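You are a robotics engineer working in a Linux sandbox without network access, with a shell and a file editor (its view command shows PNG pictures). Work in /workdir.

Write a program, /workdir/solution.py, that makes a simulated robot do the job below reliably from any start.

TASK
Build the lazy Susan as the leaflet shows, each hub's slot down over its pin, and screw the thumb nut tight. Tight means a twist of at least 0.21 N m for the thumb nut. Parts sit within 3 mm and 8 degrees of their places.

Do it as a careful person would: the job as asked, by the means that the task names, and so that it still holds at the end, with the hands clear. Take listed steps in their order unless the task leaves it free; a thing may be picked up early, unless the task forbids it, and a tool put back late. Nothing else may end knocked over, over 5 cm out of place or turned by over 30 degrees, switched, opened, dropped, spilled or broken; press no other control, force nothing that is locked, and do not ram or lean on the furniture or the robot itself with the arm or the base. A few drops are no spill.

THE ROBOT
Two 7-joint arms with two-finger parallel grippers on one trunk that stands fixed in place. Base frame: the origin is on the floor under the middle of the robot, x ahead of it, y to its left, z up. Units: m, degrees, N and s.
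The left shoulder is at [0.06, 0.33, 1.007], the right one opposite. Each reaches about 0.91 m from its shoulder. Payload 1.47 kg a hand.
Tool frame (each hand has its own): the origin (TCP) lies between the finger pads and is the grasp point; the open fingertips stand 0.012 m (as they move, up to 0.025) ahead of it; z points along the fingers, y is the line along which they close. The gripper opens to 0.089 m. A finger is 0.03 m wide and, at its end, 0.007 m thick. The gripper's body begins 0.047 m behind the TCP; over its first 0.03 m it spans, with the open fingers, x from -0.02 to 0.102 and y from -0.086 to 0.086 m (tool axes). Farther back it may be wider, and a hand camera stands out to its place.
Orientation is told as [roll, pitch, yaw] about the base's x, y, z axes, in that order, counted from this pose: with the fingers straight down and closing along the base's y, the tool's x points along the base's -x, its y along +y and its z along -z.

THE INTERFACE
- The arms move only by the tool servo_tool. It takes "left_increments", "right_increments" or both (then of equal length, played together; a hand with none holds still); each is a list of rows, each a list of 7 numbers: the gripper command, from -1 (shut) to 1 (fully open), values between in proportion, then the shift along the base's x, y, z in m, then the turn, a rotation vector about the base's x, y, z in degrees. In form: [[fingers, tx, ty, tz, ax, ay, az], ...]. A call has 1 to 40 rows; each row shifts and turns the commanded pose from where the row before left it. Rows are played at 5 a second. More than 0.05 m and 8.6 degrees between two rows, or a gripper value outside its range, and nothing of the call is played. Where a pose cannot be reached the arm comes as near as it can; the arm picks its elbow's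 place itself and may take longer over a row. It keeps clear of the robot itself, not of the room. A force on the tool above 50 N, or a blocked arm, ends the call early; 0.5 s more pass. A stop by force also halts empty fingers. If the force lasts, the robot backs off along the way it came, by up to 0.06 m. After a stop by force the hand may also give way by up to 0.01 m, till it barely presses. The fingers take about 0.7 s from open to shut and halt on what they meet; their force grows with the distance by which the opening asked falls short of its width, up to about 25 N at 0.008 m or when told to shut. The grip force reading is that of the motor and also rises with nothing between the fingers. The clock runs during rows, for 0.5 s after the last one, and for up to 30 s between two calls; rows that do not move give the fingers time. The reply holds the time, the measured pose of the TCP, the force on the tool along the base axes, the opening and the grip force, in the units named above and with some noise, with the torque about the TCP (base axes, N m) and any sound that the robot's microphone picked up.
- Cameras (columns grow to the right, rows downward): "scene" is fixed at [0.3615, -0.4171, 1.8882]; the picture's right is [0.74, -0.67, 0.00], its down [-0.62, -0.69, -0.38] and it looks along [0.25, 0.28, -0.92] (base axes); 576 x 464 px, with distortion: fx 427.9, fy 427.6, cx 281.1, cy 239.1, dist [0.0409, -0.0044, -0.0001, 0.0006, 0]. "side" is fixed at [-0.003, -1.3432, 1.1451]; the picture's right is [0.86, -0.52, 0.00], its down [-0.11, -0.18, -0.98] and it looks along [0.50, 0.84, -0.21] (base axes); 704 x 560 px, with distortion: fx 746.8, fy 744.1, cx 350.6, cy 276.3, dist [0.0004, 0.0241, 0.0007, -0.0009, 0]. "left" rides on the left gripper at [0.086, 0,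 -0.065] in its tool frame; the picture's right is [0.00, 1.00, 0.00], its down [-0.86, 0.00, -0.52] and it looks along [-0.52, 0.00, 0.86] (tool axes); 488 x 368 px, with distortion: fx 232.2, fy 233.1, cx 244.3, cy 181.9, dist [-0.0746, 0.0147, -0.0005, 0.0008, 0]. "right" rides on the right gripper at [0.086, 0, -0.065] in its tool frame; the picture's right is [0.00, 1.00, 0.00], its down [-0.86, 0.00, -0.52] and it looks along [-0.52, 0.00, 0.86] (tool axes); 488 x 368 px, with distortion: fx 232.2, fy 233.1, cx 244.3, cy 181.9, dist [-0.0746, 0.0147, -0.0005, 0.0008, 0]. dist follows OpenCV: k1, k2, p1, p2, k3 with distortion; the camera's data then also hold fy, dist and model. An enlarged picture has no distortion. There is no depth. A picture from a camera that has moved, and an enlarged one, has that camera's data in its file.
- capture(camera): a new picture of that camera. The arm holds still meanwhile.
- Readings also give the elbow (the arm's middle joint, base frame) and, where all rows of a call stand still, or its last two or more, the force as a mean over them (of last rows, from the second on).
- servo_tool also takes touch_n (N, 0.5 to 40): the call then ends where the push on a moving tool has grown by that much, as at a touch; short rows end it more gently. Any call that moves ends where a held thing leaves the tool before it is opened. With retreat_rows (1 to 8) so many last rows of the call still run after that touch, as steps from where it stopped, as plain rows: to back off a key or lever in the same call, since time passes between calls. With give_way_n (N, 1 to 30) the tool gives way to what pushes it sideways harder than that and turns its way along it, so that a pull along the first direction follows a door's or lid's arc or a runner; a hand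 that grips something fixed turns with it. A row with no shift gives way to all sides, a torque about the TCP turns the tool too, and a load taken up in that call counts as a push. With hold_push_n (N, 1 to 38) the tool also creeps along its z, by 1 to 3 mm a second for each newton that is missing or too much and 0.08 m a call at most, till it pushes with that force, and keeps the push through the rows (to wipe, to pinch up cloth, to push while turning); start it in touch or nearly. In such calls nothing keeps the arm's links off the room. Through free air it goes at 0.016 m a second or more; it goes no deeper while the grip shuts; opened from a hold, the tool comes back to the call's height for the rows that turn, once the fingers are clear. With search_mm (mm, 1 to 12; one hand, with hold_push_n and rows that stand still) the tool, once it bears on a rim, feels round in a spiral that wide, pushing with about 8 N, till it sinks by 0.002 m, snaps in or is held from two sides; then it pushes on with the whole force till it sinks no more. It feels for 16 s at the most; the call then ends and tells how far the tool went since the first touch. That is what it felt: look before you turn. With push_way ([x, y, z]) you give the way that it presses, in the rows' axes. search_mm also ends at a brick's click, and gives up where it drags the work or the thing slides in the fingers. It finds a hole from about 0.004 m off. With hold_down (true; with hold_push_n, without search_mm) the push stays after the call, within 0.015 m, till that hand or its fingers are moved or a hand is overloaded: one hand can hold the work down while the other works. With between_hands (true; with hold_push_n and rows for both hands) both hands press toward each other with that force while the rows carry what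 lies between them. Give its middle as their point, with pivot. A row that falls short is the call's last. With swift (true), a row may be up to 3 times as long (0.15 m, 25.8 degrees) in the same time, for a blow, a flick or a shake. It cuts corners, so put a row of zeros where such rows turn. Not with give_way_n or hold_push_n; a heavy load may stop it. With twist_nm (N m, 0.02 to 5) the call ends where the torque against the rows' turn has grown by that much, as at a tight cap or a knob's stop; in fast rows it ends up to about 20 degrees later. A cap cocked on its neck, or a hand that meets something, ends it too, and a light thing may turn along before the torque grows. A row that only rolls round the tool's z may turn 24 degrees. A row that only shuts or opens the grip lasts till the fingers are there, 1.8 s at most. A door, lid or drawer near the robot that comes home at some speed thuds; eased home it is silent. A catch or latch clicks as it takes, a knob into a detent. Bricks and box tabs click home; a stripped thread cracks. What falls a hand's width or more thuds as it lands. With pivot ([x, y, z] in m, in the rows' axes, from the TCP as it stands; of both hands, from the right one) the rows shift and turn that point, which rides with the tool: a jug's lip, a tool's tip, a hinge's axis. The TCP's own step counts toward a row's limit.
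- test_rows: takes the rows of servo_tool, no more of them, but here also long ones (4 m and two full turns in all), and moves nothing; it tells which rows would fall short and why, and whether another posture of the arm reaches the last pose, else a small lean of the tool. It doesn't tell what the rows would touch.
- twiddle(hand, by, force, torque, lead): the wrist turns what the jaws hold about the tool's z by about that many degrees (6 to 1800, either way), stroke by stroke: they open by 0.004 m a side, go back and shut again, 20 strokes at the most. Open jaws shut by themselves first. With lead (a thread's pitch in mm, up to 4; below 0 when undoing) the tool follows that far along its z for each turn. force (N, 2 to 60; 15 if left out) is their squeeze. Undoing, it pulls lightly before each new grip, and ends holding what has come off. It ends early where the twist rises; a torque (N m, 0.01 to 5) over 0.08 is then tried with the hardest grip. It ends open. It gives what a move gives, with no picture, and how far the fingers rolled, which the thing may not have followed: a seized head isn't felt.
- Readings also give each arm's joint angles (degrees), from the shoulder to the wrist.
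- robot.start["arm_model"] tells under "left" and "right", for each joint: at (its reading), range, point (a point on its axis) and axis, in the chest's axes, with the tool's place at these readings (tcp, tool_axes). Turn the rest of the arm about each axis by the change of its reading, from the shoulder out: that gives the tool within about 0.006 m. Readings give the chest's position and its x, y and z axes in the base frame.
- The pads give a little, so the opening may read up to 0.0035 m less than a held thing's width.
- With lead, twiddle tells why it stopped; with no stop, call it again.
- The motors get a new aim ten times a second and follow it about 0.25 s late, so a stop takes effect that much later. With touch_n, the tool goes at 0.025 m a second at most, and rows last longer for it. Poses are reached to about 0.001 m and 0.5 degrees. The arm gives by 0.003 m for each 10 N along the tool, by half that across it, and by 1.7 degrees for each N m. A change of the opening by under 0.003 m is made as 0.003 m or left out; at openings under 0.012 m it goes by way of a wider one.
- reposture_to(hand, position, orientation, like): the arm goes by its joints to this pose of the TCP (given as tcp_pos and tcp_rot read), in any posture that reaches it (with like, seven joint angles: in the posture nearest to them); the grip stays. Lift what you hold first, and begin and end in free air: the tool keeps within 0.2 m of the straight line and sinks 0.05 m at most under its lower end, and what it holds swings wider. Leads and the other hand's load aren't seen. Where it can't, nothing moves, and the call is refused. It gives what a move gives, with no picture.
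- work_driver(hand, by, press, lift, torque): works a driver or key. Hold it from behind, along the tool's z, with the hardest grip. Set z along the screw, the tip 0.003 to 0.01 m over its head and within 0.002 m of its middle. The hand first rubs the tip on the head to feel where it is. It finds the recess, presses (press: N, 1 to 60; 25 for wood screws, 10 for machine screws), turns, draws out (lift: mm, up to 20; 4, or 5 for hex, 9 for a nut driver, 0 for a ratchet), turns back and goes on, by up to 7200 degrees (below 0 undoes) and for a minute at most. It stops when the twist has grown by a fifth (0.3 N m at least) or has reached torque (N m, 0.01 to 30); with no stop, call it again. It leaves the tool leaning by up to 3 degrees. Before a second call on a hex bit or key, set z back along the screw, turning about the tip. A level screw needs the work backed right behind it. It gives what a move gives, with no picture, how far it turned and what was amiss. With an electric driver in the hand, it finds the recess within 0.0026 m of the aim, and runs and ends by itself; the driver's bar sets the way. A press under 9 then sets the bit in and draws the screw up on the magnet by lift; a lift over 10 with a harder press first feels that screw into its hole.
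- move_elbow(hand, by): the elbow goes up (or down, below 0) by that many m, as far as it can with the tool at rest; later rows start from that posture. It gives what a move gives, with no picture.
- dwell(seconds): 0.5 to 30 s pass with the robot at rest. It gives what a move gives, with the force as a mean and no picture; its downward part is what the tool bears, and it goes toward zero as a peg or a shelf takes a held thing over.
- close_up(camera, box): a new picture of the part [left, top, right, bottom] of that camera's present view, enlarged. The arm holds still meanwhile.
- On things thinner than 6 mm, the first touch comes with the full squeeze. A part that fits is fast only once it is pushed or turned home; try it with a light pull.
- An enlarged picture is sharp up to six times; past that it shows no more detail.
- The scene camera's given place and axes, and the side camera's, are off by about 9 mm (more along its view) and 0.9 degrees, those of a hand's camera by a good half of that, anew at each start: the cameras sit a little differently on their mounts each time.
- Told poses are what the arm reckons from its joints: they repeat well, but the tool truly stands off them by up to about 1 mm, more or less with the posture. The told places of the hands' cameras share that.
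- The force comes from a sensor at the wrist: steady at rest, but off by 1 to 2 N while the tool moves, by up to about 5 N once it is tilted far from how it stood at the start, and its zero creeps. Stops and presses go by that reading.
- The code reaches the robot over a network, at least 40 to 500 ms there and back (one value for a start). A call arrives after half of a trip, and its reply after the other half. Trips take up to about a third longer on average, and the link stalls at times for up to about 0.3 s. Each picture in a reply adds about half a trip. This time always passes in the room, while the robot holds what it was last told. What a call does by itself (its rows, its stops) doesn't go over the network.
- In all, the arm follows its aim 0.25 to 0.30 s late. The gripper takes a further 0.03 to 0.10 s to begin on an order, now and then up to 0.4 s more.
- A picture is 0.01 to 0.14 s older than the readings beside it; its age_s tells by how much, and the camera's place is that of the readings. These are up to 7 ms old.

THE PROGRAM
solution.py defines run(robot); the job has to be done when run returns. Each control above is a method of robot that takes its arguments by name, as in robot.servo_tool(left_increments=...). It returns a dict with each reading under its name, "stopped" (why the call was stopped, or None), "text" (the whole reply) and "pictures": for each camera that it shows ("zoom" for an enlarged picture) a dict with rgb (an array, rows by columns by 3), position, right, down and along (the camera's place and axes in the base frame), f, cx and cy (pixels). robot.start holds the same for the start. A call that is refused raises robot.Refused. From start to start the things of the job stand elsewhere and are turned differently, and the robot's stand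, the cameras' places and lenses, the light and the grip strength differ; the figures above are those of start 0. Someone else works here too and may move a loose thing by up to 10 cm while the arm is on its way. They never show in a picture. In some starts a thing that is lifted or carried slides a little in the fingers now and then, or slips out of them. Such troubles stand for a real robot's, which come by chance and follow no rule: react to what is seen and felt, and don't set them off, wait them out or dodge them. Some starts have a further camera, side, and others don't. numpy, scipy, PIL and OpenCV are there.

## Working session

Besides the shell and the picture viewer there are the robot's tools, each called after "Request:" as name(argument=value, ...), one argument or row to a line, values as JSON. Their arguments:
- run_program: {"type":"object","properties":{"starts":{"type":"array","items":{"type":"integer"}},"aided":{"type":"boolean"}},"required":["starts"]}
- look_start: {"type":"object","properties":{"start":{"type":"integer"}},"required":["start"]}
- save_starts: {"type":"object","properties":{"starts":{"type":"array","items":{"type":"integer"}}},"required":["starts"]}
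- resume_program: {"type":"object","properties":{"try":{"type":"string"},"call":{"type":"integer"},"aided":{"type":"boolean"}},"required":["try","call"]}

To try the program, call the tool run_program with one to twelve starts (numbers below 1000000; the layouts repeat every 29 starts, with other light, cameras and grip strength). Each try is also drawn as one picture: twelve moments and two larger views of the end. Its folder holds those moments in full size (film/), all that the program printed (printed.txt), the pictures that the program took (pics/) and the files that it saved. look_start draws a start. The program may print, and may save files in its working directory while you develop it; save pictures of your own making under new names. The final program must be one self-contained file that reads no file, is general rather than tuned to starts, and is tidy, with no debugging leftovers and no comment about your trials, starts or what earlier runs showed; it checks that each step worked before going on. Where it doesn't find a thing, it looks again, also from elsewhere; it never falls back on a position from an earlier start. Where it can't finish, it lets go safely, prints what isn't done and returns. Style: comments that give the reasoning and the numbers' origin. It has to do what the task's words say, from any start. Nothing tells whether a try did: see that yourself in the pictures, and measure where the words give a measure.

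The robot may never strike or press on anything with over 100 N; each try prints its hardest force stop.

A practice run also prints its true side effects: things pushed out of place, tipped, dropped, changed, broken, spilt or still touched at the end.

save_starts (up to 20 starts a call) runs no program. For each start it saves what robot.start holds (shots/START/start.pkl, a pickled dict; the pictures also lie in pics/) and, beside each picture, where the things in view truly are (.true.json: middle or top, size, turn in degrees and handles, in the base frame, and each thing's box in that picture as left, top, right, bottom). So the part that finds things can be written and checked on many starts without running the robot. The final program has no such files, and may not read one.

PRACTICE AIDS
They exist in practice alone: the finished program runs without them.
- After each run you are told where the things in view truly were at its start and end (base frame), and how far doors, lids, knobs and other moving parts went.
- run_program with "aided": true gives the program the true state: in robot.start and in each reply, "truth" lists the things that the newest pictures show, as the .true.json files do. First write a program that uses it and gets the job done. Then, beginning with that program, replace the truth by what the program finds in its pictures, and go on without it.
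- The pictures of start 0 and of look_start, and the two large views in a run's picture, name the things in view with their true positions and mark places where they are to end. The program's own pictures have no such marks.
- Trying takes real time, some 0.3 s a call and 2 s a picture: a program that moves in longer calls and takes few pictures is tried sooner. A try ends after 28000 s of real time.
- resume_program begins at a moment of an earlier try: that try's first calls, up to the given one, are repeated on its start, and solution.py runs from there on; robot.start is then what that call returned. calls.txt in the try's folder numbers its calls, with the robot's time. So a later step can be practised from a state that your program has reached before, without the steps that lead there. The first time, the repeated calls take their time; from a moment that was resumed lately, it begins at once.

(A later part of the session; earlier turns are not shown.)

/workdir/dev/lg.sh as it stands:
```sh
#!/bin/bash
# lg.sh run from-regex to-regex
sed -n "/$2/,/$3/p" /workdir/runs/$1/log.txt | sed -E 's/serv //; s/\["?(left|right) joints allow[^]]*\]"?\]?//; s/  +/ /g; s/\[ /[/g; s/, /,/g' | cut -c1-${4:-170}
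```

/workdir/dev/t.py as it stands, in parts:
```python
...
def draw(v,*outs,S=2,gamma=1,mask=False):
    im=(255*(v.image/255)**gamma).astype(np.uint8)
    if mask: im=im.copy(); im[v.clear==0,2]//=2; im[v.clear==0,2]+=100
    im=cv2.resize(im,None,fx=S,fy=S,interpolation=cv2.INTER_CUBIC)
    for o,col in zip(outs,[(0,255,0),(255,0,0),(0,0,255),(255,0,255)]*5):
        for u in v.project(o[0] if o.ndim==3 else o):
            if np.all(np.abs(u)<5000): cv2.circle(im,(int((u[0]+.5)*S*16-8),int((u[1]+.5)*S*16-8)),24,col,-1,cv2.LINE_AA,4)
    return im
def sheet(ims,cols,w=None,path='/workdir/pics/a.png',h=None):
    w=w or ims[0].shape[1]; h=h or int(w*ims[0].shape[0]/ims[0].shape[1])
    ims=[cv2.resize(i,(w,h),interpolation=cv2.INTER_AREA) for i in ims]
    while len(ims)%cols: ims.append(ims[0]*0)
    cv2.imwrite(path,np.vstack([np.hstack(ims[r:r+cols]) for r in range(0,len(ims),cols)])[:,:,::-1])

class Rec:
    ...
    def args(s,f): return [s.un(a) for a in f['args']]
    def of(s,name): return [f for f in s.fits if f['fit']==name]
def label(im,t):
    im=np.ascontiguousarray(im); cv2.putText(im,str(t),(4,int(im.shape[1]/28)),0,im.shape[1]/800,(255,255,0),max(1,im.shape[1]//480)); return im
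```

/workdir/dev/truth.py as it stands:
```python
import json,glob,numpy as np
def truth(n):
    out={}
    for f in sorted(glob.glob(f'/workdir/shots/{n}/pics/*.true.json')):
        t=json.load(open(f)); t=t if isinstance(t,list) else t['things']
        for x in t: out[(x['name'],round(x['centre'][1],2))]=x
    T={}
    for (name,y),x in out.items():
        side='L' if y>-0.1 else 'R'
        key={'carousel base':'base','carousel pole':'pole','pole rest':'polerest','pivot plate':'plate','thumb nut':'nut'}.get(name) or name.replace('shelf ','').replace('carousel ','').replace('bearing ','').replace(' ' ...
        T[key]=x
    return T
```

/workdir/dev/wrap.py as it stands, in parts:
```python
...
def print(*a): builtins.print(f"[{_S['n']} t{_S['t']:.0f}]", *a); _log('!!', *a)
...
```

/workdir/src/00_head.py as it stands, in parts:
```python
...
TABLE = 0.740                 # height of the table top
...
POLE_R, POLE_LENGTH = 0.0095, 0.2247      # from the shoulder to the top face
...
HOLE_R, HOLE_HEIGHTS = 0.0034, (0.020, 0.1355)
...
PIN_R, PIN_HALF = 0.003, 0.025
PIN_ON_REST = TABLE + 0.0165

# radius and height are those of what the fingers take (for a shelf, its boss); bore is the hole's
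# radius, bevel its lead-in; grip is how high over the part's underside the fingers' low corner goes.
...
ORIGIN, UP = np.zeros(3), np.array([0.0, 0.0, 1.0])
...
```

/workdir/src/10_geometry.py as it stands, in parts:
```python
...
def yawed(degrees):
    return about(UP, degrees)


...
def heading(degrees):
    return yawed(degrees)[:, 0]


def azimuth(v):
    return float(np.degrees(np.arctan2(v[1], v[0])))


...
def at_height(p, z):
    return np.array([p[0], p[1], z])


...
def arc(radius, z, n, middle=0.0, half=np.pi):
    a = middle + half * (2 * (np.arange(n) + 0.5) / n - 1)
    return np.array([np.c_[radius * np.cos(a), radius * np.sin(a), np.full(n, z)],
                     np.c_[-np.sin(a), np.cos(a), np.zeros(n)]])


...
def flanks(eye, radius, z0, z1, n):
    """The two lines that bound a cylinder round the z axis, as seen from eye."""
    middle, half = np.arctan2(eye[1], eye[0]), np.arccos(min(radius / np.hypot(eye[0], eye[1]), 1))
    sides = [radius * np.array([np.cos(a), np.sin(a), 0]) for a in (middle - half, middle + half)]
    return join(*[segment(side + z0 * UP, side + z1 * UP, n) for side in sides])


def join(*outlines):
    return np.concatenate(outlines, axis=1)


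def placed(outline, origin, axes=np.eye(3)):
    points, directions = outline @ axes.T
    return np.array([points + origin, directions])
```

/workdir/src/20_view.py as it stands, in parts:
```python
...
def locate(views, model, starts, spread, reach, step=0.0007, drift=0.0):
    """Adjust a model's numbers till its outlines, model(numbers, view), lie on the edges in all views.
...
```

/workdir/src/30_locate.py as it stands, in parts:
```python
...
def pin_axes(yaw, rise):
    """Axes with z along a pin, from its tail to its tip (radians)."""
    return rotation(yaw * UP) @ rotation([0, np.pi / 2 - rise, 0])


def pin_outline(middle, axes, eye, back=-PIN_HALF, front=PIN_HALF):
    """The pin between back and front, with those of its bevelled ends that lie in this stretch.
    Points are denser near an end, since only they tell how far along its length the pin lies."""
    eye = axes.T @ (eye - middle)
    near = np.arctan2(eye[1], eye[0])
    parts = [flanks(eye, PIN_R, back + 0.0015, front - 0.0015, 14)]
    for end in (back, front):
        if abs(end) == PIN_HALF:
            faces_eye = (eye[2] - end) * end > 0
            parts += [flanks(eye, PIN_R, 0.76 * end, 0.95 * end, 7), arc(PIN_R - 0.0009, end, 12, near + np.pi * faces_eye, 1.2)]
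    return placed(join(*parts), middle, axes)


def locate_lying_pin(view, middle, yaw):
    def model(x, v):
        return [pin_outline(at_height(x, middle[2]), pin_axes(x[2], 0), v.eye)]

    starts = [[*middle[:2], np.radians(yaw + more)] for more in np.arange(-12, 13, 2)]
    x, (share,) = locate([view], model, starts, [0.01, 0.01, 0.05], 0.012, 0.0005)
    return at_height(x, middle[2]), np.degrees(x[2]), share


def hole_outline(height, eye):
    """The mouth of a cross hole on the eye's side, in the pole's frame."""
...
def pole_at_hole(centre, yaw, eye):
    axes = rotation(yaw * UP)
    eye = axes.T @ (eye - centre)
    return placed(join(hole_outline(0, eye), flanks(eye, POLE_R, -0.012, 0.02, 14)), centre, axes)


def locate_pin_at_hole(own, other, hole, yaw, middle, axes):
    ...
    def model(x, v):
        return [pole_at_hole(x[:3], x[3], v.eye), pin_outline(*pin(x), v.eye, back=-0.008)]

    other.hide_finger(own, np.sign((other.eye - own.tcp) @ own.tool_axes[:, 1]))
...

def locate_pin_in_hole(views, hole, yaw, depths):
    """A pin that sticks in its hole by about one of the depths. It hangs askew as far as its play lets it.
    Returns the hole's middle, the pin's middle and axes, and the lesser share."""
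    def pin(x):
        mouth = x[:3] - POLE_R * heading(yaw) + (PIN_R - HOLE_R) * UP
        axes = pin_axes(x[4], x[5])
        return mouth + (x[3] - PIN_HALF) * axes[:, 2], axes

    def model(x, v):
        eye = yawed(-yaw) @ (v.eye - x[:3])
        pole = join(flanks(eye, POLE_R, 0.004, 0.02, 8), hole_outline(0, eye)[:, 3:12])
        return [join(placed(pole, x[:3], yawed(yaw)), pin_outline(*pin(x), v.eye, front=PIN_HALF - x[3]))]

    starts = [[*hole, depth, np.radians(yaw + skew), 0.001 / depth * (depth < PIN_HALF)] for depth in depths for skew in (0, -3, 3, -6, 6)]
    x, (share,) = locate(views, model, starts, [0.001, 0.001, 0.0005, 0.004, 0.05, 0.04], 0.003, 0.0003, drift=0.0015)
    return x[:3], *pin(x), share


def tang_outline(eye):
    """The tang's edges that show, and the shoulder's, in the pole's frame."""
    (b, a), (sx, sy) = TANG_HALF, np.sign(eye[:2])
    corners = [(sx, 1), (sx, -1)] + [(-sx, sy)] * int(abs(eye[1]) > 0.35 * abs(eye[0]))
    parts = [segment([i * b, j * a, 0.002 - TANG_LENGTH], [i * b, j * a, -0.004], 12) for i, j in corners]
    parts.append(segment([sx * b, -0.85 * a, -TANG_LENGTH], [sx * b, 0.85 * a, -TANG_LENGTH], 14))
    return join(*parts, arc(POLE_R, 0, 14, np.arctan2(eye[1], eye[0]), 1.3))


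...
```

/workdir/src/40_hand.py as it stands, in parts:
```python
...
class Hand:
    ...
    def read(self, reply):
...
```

View /workdir/pics/a.png

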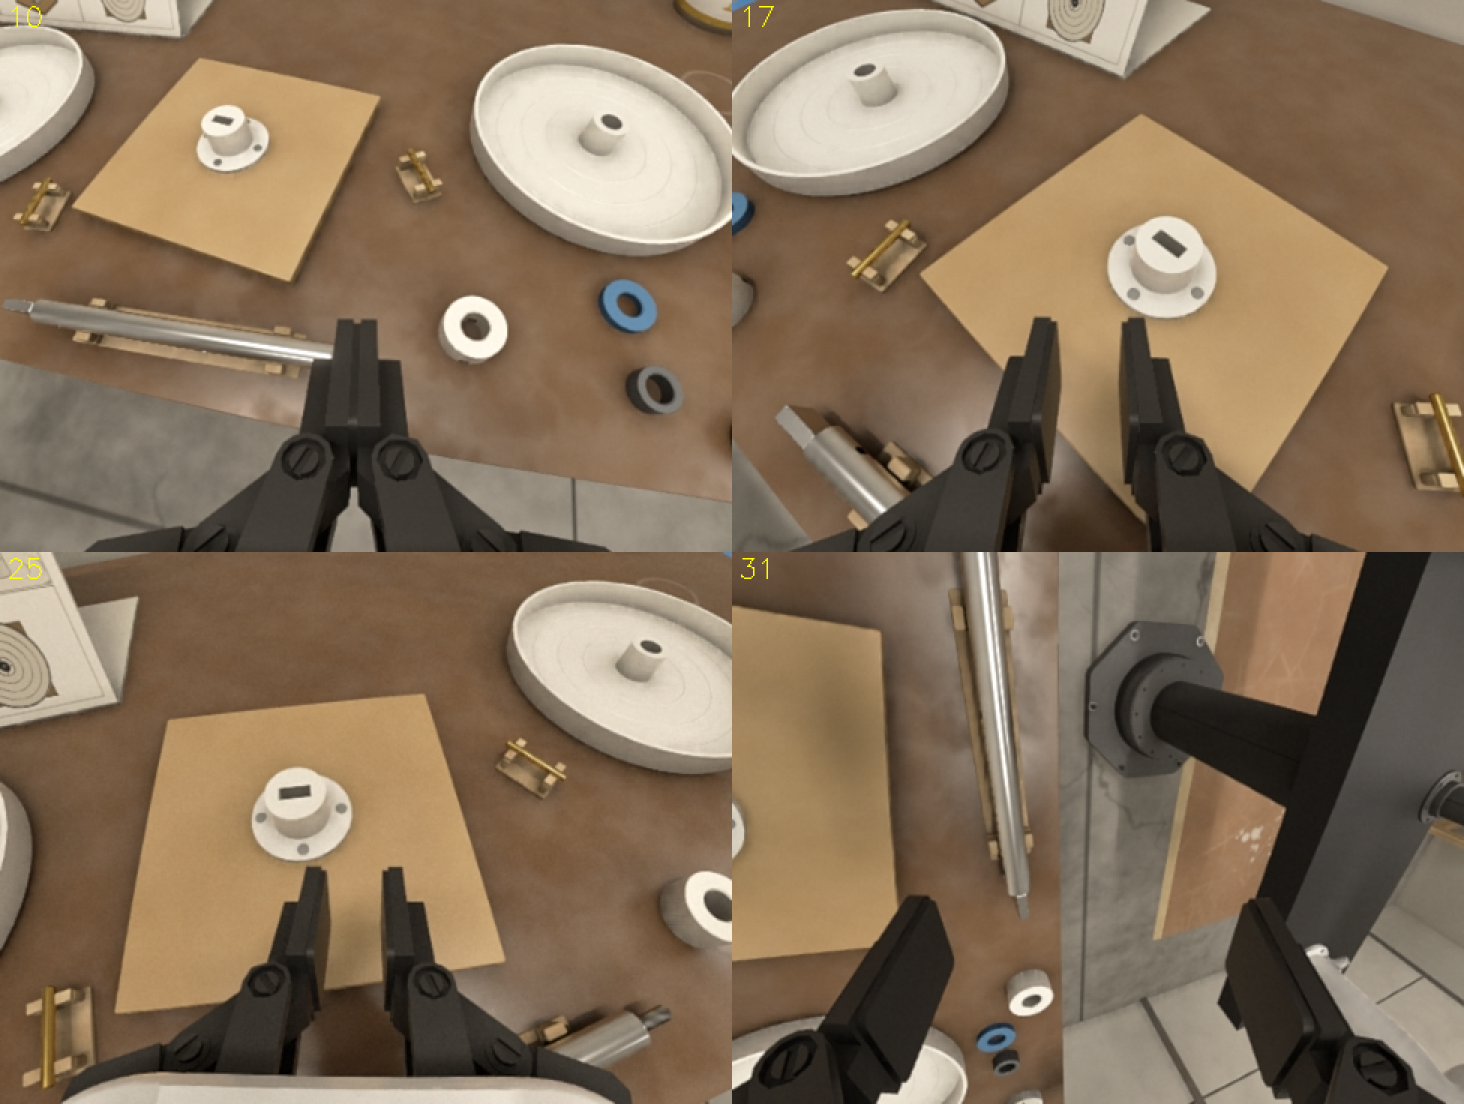

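```bash
cd /workdir && for s in 1 4; do dev/lg.sh 031_start$s "== fit the lower hub" "== xx" 150 | grep -v "^ ~ map"; done
```

```text
== fit the lower hub
111 t233 l 11 [0.5497 0.3198 0.8889] az-0 F [-0.1,-0.5,-0.2] M 0.06 o 0.0883 [100 50 -90 149 150 36 -106] 
112 t236 r 9 [0.5765 -0.3318 0.8346] az-0 F [0.5,-1.1,2.0] M 0.11 o 0.06 [5 30 -5 151 -1 -61 3] 
114 zoom r hub[0.662,-0.332,0.751]y-87t0 rest[0.692,-0.261,0.748]y-79t0
 ~ locate_lying V114 hub -> ([0.6622 -0.3324 0.74 ] 1.000)
 ~ locate_notch V114 -> (3.180 0.417)
115 t241 r 5 [0.6515 -0.3365 0.8095] az19 F [0.8,-1.5,1.7] M 0.2 o 0.06 [-11 42 -5 128 -39 -54 10] 
116 zoom r hub[0.662,-0.332,0.751]y-87t0 rest[0.692,-0.261,0.748]y-79t0
 ~ locate_lying V116 hub -> ([0.6622 -0.3323 0.74 ] 1.000)
117 t242 r 3 [0.6511 -0.336 0.7967] az19 F [0.4,-1.6,1.4] M 0.18 o 0.06 [-11 44 -5 127 -38 -55 9] 
118 t245 r 9 [0.6514 -0.3358 0.7689] az19 F [0.6,-1.1,1.8] M 0.14 o 0.06 [-10 49 -5 125 -36 -57 7] touch 
119 t246 r 3 [0.6514 -0.3358 0.769 ] az19 F [0.7,-1.4,1.6] M 0.19 o 0.0423 [-10 49 -5 125 -36 -57 7] 
120 t248 r 6 [0.6514 -0.3359 0.814 ] az19 F [0.9,-1.4,1.5] M 0.18 o 0.0423 [-11 41 -4 128 -39 -53 11] 
121 t251 r 11 [0.6747 -0.1162 1.0718] az9 F [0.6,-1.1,1.6] M 0.13 o 0.0423 [84 19 -61 117 57 -6 -34] 
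122 zoom r hub[0.686,-0.114,1.054]y-97t0 pole[0.754,-0.104,0.892]y85t0
 ~ locate_held V122 hub -> ([0.6868 -0.1148 1.0427] R[0.4 -0.7 -6.8] 0.841)
123 zoom r hub[0.686,-0.114,1.054]y-97t0 pole[0.754,-0.104,0.892]y85t0
 ~ locate_pole_top V123 -> ([0.7549 -0.1052 1.0075] 0.961)
124 t253 r 4 [0.7432 -0.1063 1.0698] az9 F [1.0,-1.1,2.1] M 0.13 o 0.0423 [65 30 -47 101 57 1 -33] 
125 t254 r 3 [0.743 -0.1068 1.0625] az9 F [0.4,-1.1,1.3] M 0.13 o 0.0423 [64 30 -46 101 58 0 -34] 
126 t258 r 18 [0.7431 -0.1067 1.0181] az9 F [0.5,-0.8,1.6] M 0.09 o 0.0423 [49 29 -25 101 62 -10 -43] touch 
127 t267 r 40 [0.7433 -0.1044 0.8256] az9 F [0.3,-4.0,2.1] M 0.13 o 0.0423 [17 50 12 102 31 -37 -26] touch ,'stopped in row 40 (right hand): the force
128 t268 r 3 [0.7428 -0.1022 0.8267] az9 F [0.5,-0.9,1.6] M 0.1 o 0.0589 [18 50 11 102 31 -37 -26] 
129 t270 r 4 [0.684 -0.1124 0.8567] az9 F [0.5,-1.1,1.9] M 0.12 o 0.0589 [16 39 14 119 31 -42 -23] 
!! Stopped: dev stop. Not done: fit the lower ring,fit the lower shelf,fit the lower collar,fit the upper pin,fit the upper hub,fit the upper ring,fit
130 t273 r 11 [0.5498 -0.4398 0.8901] az0 F [0.5,-0.9,1.8] M 0.09 o 0.0589 [-32 17 6 154 -28 -52 4] 
== fit the lower hub
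97 t214 move l 0 [0.7038 0.0116 0.821 ] az-50 F [0.4,0.0,-0.4] M -0.04 o 0.0889 [44 45 -26 97 128 40 -130] ['left hand out of reach,approached as far 
98 t219 l 11 [0.5494 0.3205 0.8901] az0 F [0.6,-0.1,-0.2] M 0.0 o 0.0889 [100 57 -89 150 148 39 -98] 
99 t222 r 9 [0.4803 -0.3238 0.8348] az1 F [1.0,-1.6,-1.4] M 0.22 o 0.06 [6 27 -5 168 -1 -74 3] 
101 zoom r hub[0.565,-0.324,0.751]y-115t0 rest[0.673,-0.306,0.748]y-102t0
 ~ locate_lying V101 hub -> ([0.5648 -0.3244 0.74 ] 1.000)
 ~ locate_notch V101 -> (-24.734 0.390)
102 t228 r 4 [0.554 -0.3239 0.8099] az-5 F [0.7,-1.6,-1.4] M 0.22 o 0.06 [9 35 -3 152 11 -67 3] 
103 zoom r rest[0.673,-0.306,0.748]y-102t0 pin[0.673,-0.306,0.757]y-102t90
 ~ locate_lying V103 hub -> ([0.565 -0.3243 0.74 ] 1.000)
104 t230 r 3 [0.5533 -0.323 0.796 ] az-5 F [1.0,-1.6,-1.4] M 0.21 o 0.06 [9 39 -2 151 11 -69 4] 
105 t233 r 9 [0.5537 -0.323 0.7698] az-5 F [1.0,-1.6,-1.2] M 0.21 o 0.06 [9 45 -2 148 10 -72 5] touch 
106 t234 r 3 [0.5537 -0.3229 0.77 ] az-5 F [0.9,-1.6,-1.1] M 0.21 o 0.0433 [9 45 -2 148 10 -72 5] 
107 t236 r 6 [0.5534 -0.3231 0.8144] az-5 F [0.9,-1.5,-1.9] M 0.2 o 0.0433 [9 34 -2 153 11 -67 3] 
108 t240 r 11 [0.6646 -0.152 1.0712] az20 F [0.8,-2.6,-1.3] M 0.36 o 0.0433 [-27 6 36 123 -50 -10 40] 
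109 zoom r hub[0.675,-0.148,1.052]y-89t0 pole[0.741,-0.125,0.892]y90t0
 ~ locate_held V109 hub -> ([0.6755 -0.1484 1.0405] R[-0.1 -0.4 0.6] 0.855)
110 zoom r hub[0.675,-0.148,1.052]y-89t0 pole[0.741,-0.125,0.892]y90t0
 ~ locate_pole_top V110 -> ([0.7414 -0.1251 1.0065] 0.908)
111 t243 r 4 [0.7299 -0.1288 1.0693] az20 F [0.8,-2.5,-1.4] M 0.35 o 0.0433 [-10 18 22 107 -50 -6 40] 
112 t245 r 3 [0.7301 -0.1292 1.0639] az20 F [1.0,-2.6,-1.3] M 0.38 o 0.0433 [-8 19 19 107 -51 -7 41] 
113 t246 r 3 [0.7309 -0.1282 1.0625] az20 F [0.6,-2.7,-1.4] M 0.38 o 0.0433 [-7 19 18 107 -51 -7 41] 
114 t248 r 3 [0.7301 -0.1288 1.0626] az19 F [0.7,-2.4,-1.2] M 0.35 o 0.0433 [-3 18 14 107 -52 -7 43] 
115 t252 r 18 [0.7301 -0.1287 1.018 ] az19 F [0.7,-2.6,-1.5] M 0.36 o 0.0433 [20 22 -14 110 -47 -17 44] touch 
116 t262 r 40 [0.7305 -0.1286 0.8262] az19 F [0.9,-2.6,-0.2] M 0.37 o 0.0433 [34 51 -28 110 -20 -42 32] touch ,'stopped in row 40 (right hand): the fo
117 t263 r 3 [0.7305 -0.1286 0.8262] az19 F [0.9,-2.5,-1.0] M 0.37 o 0.0593 [34 51 -28 110 -20 -42 32] 
118 t265 r 4 [0.6732 -0.1491 0.856 ] az19 F [0.8,-2.7,-0.8] M 0.39 o 0.0593 [39 40 -31 126 -20 -46 28] 
!! Stopped: dev stop. Not done: fit the lower ring,fit the lower shelf,fit the lower collar,fit the upper pin,fit the upper hub,fit the upper ring,fit
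119 t268 r 10 [0.5497 -0.4403 0.8895] az0 F [1.0,-1.8,-1.5] M 0.25 o 0.0593 [20 26 -50 151 -38 -61 26] 
```

```bash
cd /workdir && cat > dev/q2.py <<'E'
exec(open('/workdir/dev/t.py').read())
ims=[]
for s in (1,2,4):
    R=Rec(f'031_start{s}')
    for f in R.of('locate_pin_in_hole'):
        views,hole,yaw,depths=R.args(f)
        T=R.pics[views[1].n]['truth']+R.pics[views[0].n]['truth']
        pins=[t for t in T if 'pin' in t['name'] and 'rest' not in t['name'] and np.linalg.norm(np.array(t['centre'])-hole)<0.05]
        h,m,ax,sh=locate_pin_in_hole(views,hole,yaw,depths)
        print(s,f['n'],'out',((m-h)@heading(yaw)*1e3).round(1),'true',[((np.array(t['centre'])-h)@heading(yaw)*1e3).round(1) for t in pins[:1]],round(sh,2),np.round(depths,3))
        if s!=4 and len(ims)<8:
            ims+=[label(draw(v,pin_outline(m,ax,v.eye),S=1),f'{s} {v.n}') for v in views]
sheet(ims,4,w=440)
E
python3 dev/q2.py
```

```text
1 100 out -22.3 true [np.float64(-24.5)] 0.89 [0.009 0.012 0.015]
1 110 out -1.2 true [np.float64(-2.5)] 0.94 [0.02  0.034 0.024 0.03  0.038]
2 96 out -24.5 true [np.float64(-23.5)] 1.0 [0.009 0.012 0.015]
2 106 out 2.6 true [np.float64(2.4)] 0.99 [0.02  0.034 0.024 0.03  0.038]
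2 116 out 2.7 true [np.float64(-2.6)] 0.87 [0.02  0.034 0.024 0.03  0.038]
2 128 out -4.0 true [np.float64(-3.6)] 0.92 [0.02  0.034 0.024 0.03  0.038]
2 165 out -22.7 true [np.float64(-24.5)] 0.94 [0.009 0.012 0.015]
2 177 out -0.5 true [np.float64(-0.7)] 0.97 [0.02  0.034 0.024 0.03  0.038]
4 85 out -24.7 true [np.float64(-23.7)] 0.87 [0.009 0.012 0.015]
4 96 out 0.8 true [np.float64(0.6)] 0.99 [0.02  0.034 0.024 0.03  0.038]
```

View /workdir/pics/a.png

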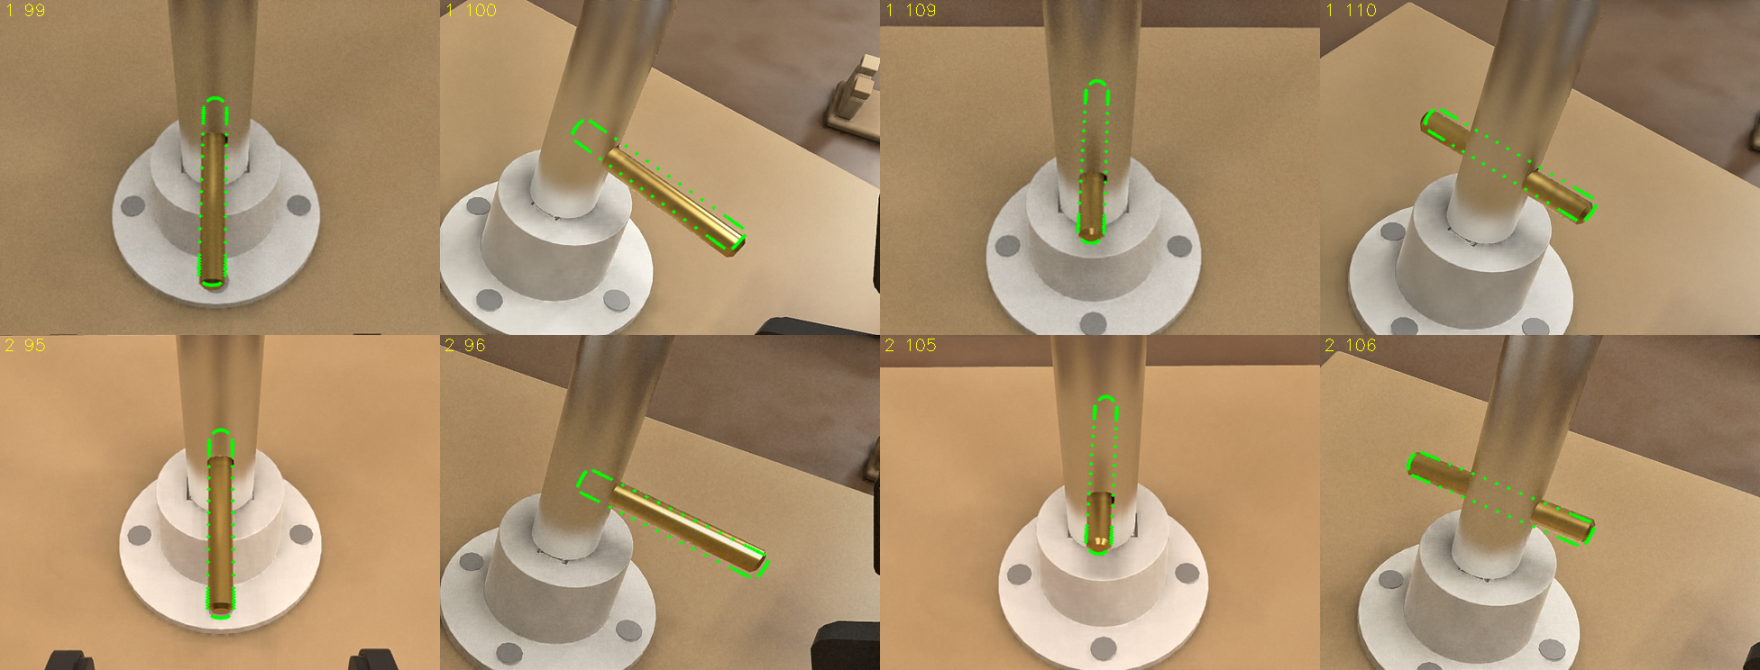

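```bash
cd /workdir && python3 - <<'E'
import re
p='src/30_locate.py'; s=open(p).read()
a=s.index('def pin_outline'); b=s.index('def locate_lying_pin')
s=s[:a]+'''def pin_shaft(middle, axes, eye, back, front):
    return placed(flanks(axes.T @ (eye - middle), PIN_R, back, front, 14), middle, axes)


def pin_end(middle, axes, eye, end):
    """The pin's tail (end = -1) or tip (1), which is bevelled by 0.9 mm."""
    eye, z = axes.T @ (eye - middle), end * PIN_HALF
    faces_eye = (eye[2] - z) * end > 0
    rim = arc(PIN_R - 0.0009, z, 14, np.arctan2(eye[1], eye[0]) + np.pi * faces_eye, 1.2)
    return placed(join(flanks(eye, PIN_R, 0.76 * z, 0.95 * z, 7), rim), middle, axes)


'''+s[b:]
s=s.replace('''        return [pin_outline(at_height(x, middle[2]), pin_axes(x[2], 0), v.eye)]
''','''        pin = at_height(x, middle[2]), pin_axes(x[2], 0), v.eye
        return [join(pin_end(*pin, -1), pin_shaft(*pin, -0.0235, 0.0235), pin_end(*pin, 1))]
''')
s=s.replace('''        return [pole_at_hole(x[:3], x[3], v.eye), pin_outline(*pin(x), v.eye, back=-0.008)]
''','''        held = join(pin_shaft(*pin(x), v.eye, -0.0065, 0.0235), pin_end(*pin(x), v.eye, 1))
        return [pole_at_hole(x[:3], x[3], v.eye), held]
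''')
a=s.index('def locate_pin_in_hole'); b=s.index('def tang_outline')
s=s[:a]+'''def locate_pin_in_hole(views, hole, yaw, depth):
    """A pin that sticks in its hole by about depth. It hangs askew as far as its play lets it.
    Returns the hole's middle, the pin's middle and axes, and the least share."""
    def pin(x):
        mouth = x[:3] - POLE_R * heading(yaw) + (PIN_R - HOLE_R) * UP
        axes = pin_axes(x[4], x[5])
        return mouth + (x[3] - PIN_HALF) * axes[:, 2], axes

    def model(x, v):
        eye = yawed(-yaw) @ (v.eye - x[:3])
        pole = placed(join(flanks(eye, POLE_R, 0.004, 0.02, 12), hole_outline(0, eye)[:, 3:12]), x[:3], yawed(yaw))
        shaft = pin_shaft(*pin(x), v.eye, -0.019, PIN_HALF - x[3] - 0.0015)
        return [pole, pin_end(*pin(x), v.eye, -1), pin_end(*pin(x), v.eye, 1) if depth > PIN_THROUGH else shaft]

    # The hole is 0.8 mm wider than the pin, and its mouth is chamfered.
    hanging = 0.0012 / depth if depth < PIN_HALF else 0
    starts = [[*hole, depth + more, np.radians(yaw + skew), hanging] for more in (0, -0.004, 0.004) for skew in (0, -4, 4)]
    x, shares = locate(views, model, starts, [0.001, 0.001, 0.0005, 0.004, 0.05, 0.05], 0.004, 0.0003, drift=0.0015)
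    return x[:3], *pin(x), shares.min()


'''+s[b:]
open(p,'w').write(s)
p='src/00_head.py'; s=open(p).read()
s=s.replace("PIN_ON_REST = TABLE + 0.0165\n","PIN_ON_REST = TABLE + 0.0165\nPIN_THROUGH = 0.028                       # from this depth on, a pin's tip shows behind the pole\n")
open(p,'w').write(s)
E
cat > dev/q2.py <<'E'
exec(open('/workdir/dev/t.py').read())
ims=[]
for s in (1,2,4):
    R=Rec(f'031_start{s}')
    for f in R.of('locate_pin_in_hole'):
        views,hole,yaw,depths=R.args(f)
        T=R.pics[views[1].n]['truth']+R.pics[views[0].n]['truth']
        pin=[t for t in T if 'pin' in t['name'] and 'rest' not in t['name'] and np.linalg.norm(np.array(t['centre'])-hole)<0.05][0]
        base=[t for t in T if 'base' in t['name']][0]
        true=(np.array(pin['centre'])-base['centre'])@heading(yaw)
        res=[]
        for err in (0,-0.004,0.004):
            d=(0.012 if len(depths)==3 else 0.0345)+err
            vs=views if d<PIN_THROUGH else views[1:]
            h,m,ax,sh=locate_pin_in_hole(vs,hole,yaw,d)
            res.append(f'{(m-h)@heading(yaw)*1e3:.1f} r{np.degrees(np.arcsin(ax[2,2])):.1f} y{azimuth(ax[:,2])-yaw:.1f} s{sh:.2f}')
            if err==0 and len(ims)<12: ims+=[label(draw(v,join(pin_end(m,ax,v.eye,-1),pin_end(m,ax,v.eye,1)),S=1),f'{s} {v.n}') for v in vs[-1:]]
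        print(s,f['n'],f'true {true*1e3:.1f} tilt',pin['tilt'],'|',' | '.join(res))
sheet(ims,4,w=440)
E
python3 dev/q2.py
```

```text
1 100 true -23.1 tilt 95 | -23.4 r4.5 y-1.0 s0.75 | -23.4 r4.6 y-1.0 s0.75 | -23.4 r4.5 y-1.0 s0.75
1 110 true -1.0 tilt 90 | -0.8 r0.6 y1.2 s0.94 | -0.8 r0.6 y1.2 s0.94 | -0.8 r0.6 y1.2 s0.94
2 96 true -23.2 tilt 96 | -24.0 r5.3 y-0.5 s1.00 | -24.0 r5.4 y-0.5 s1.00 | -24.0 r5.3 y-0.5 s1.00
2 106 true 2.1 tilt 90 | 1.5 r0.1 y0.3 s1.00 | 1.5 r0.1 y0.3 s1.00 | 1.5 r0.1 y0.3 s1.00
2 116 true -1.8 tilt 90 | -1.8 r0.5 y0.9 s1.00 | -1.8 r0.5 y0.9 s1.00 | -1.8 r0.5 y0.9 s1.00
2 128 true -2.8 tilt 90 | -4.0 r0.5 y0.8 s0.89 | -4.0 r0.5 y0.8 s0.89 | -3.9 r-0.1 y0.1 s0.86
2 165 true -23.3 tilt 95 | -23.7 r5.6 y3.6 s0.79 | -23.7 r5.7 y3.6 s0.79 | -23.7 r5.6 y3.6 s0.79
2 177 true 0.0 tilt 90 | -0.4 r-0.5 y-0.6 s0.94 | -0.4 r-0.5 y-0.6 s0.94 | -0.4 r-0.5 y-0.6 s0.94
4 85 true -24.0 tilt 95 | -24.1 r5.7 y5.0 s0.79 | -24.1 r5.7 y5.0 s0.75 | -24.1 r5.6 y5.0 s0.79
4 96 true 2.0 tilt 90 | 0.8 r-0.7 y-0.2 s1.00 | 0.8 r-0.7 y-0.2 s1.00 | 0.8 r-0.7 y-0.2 s1.00
```

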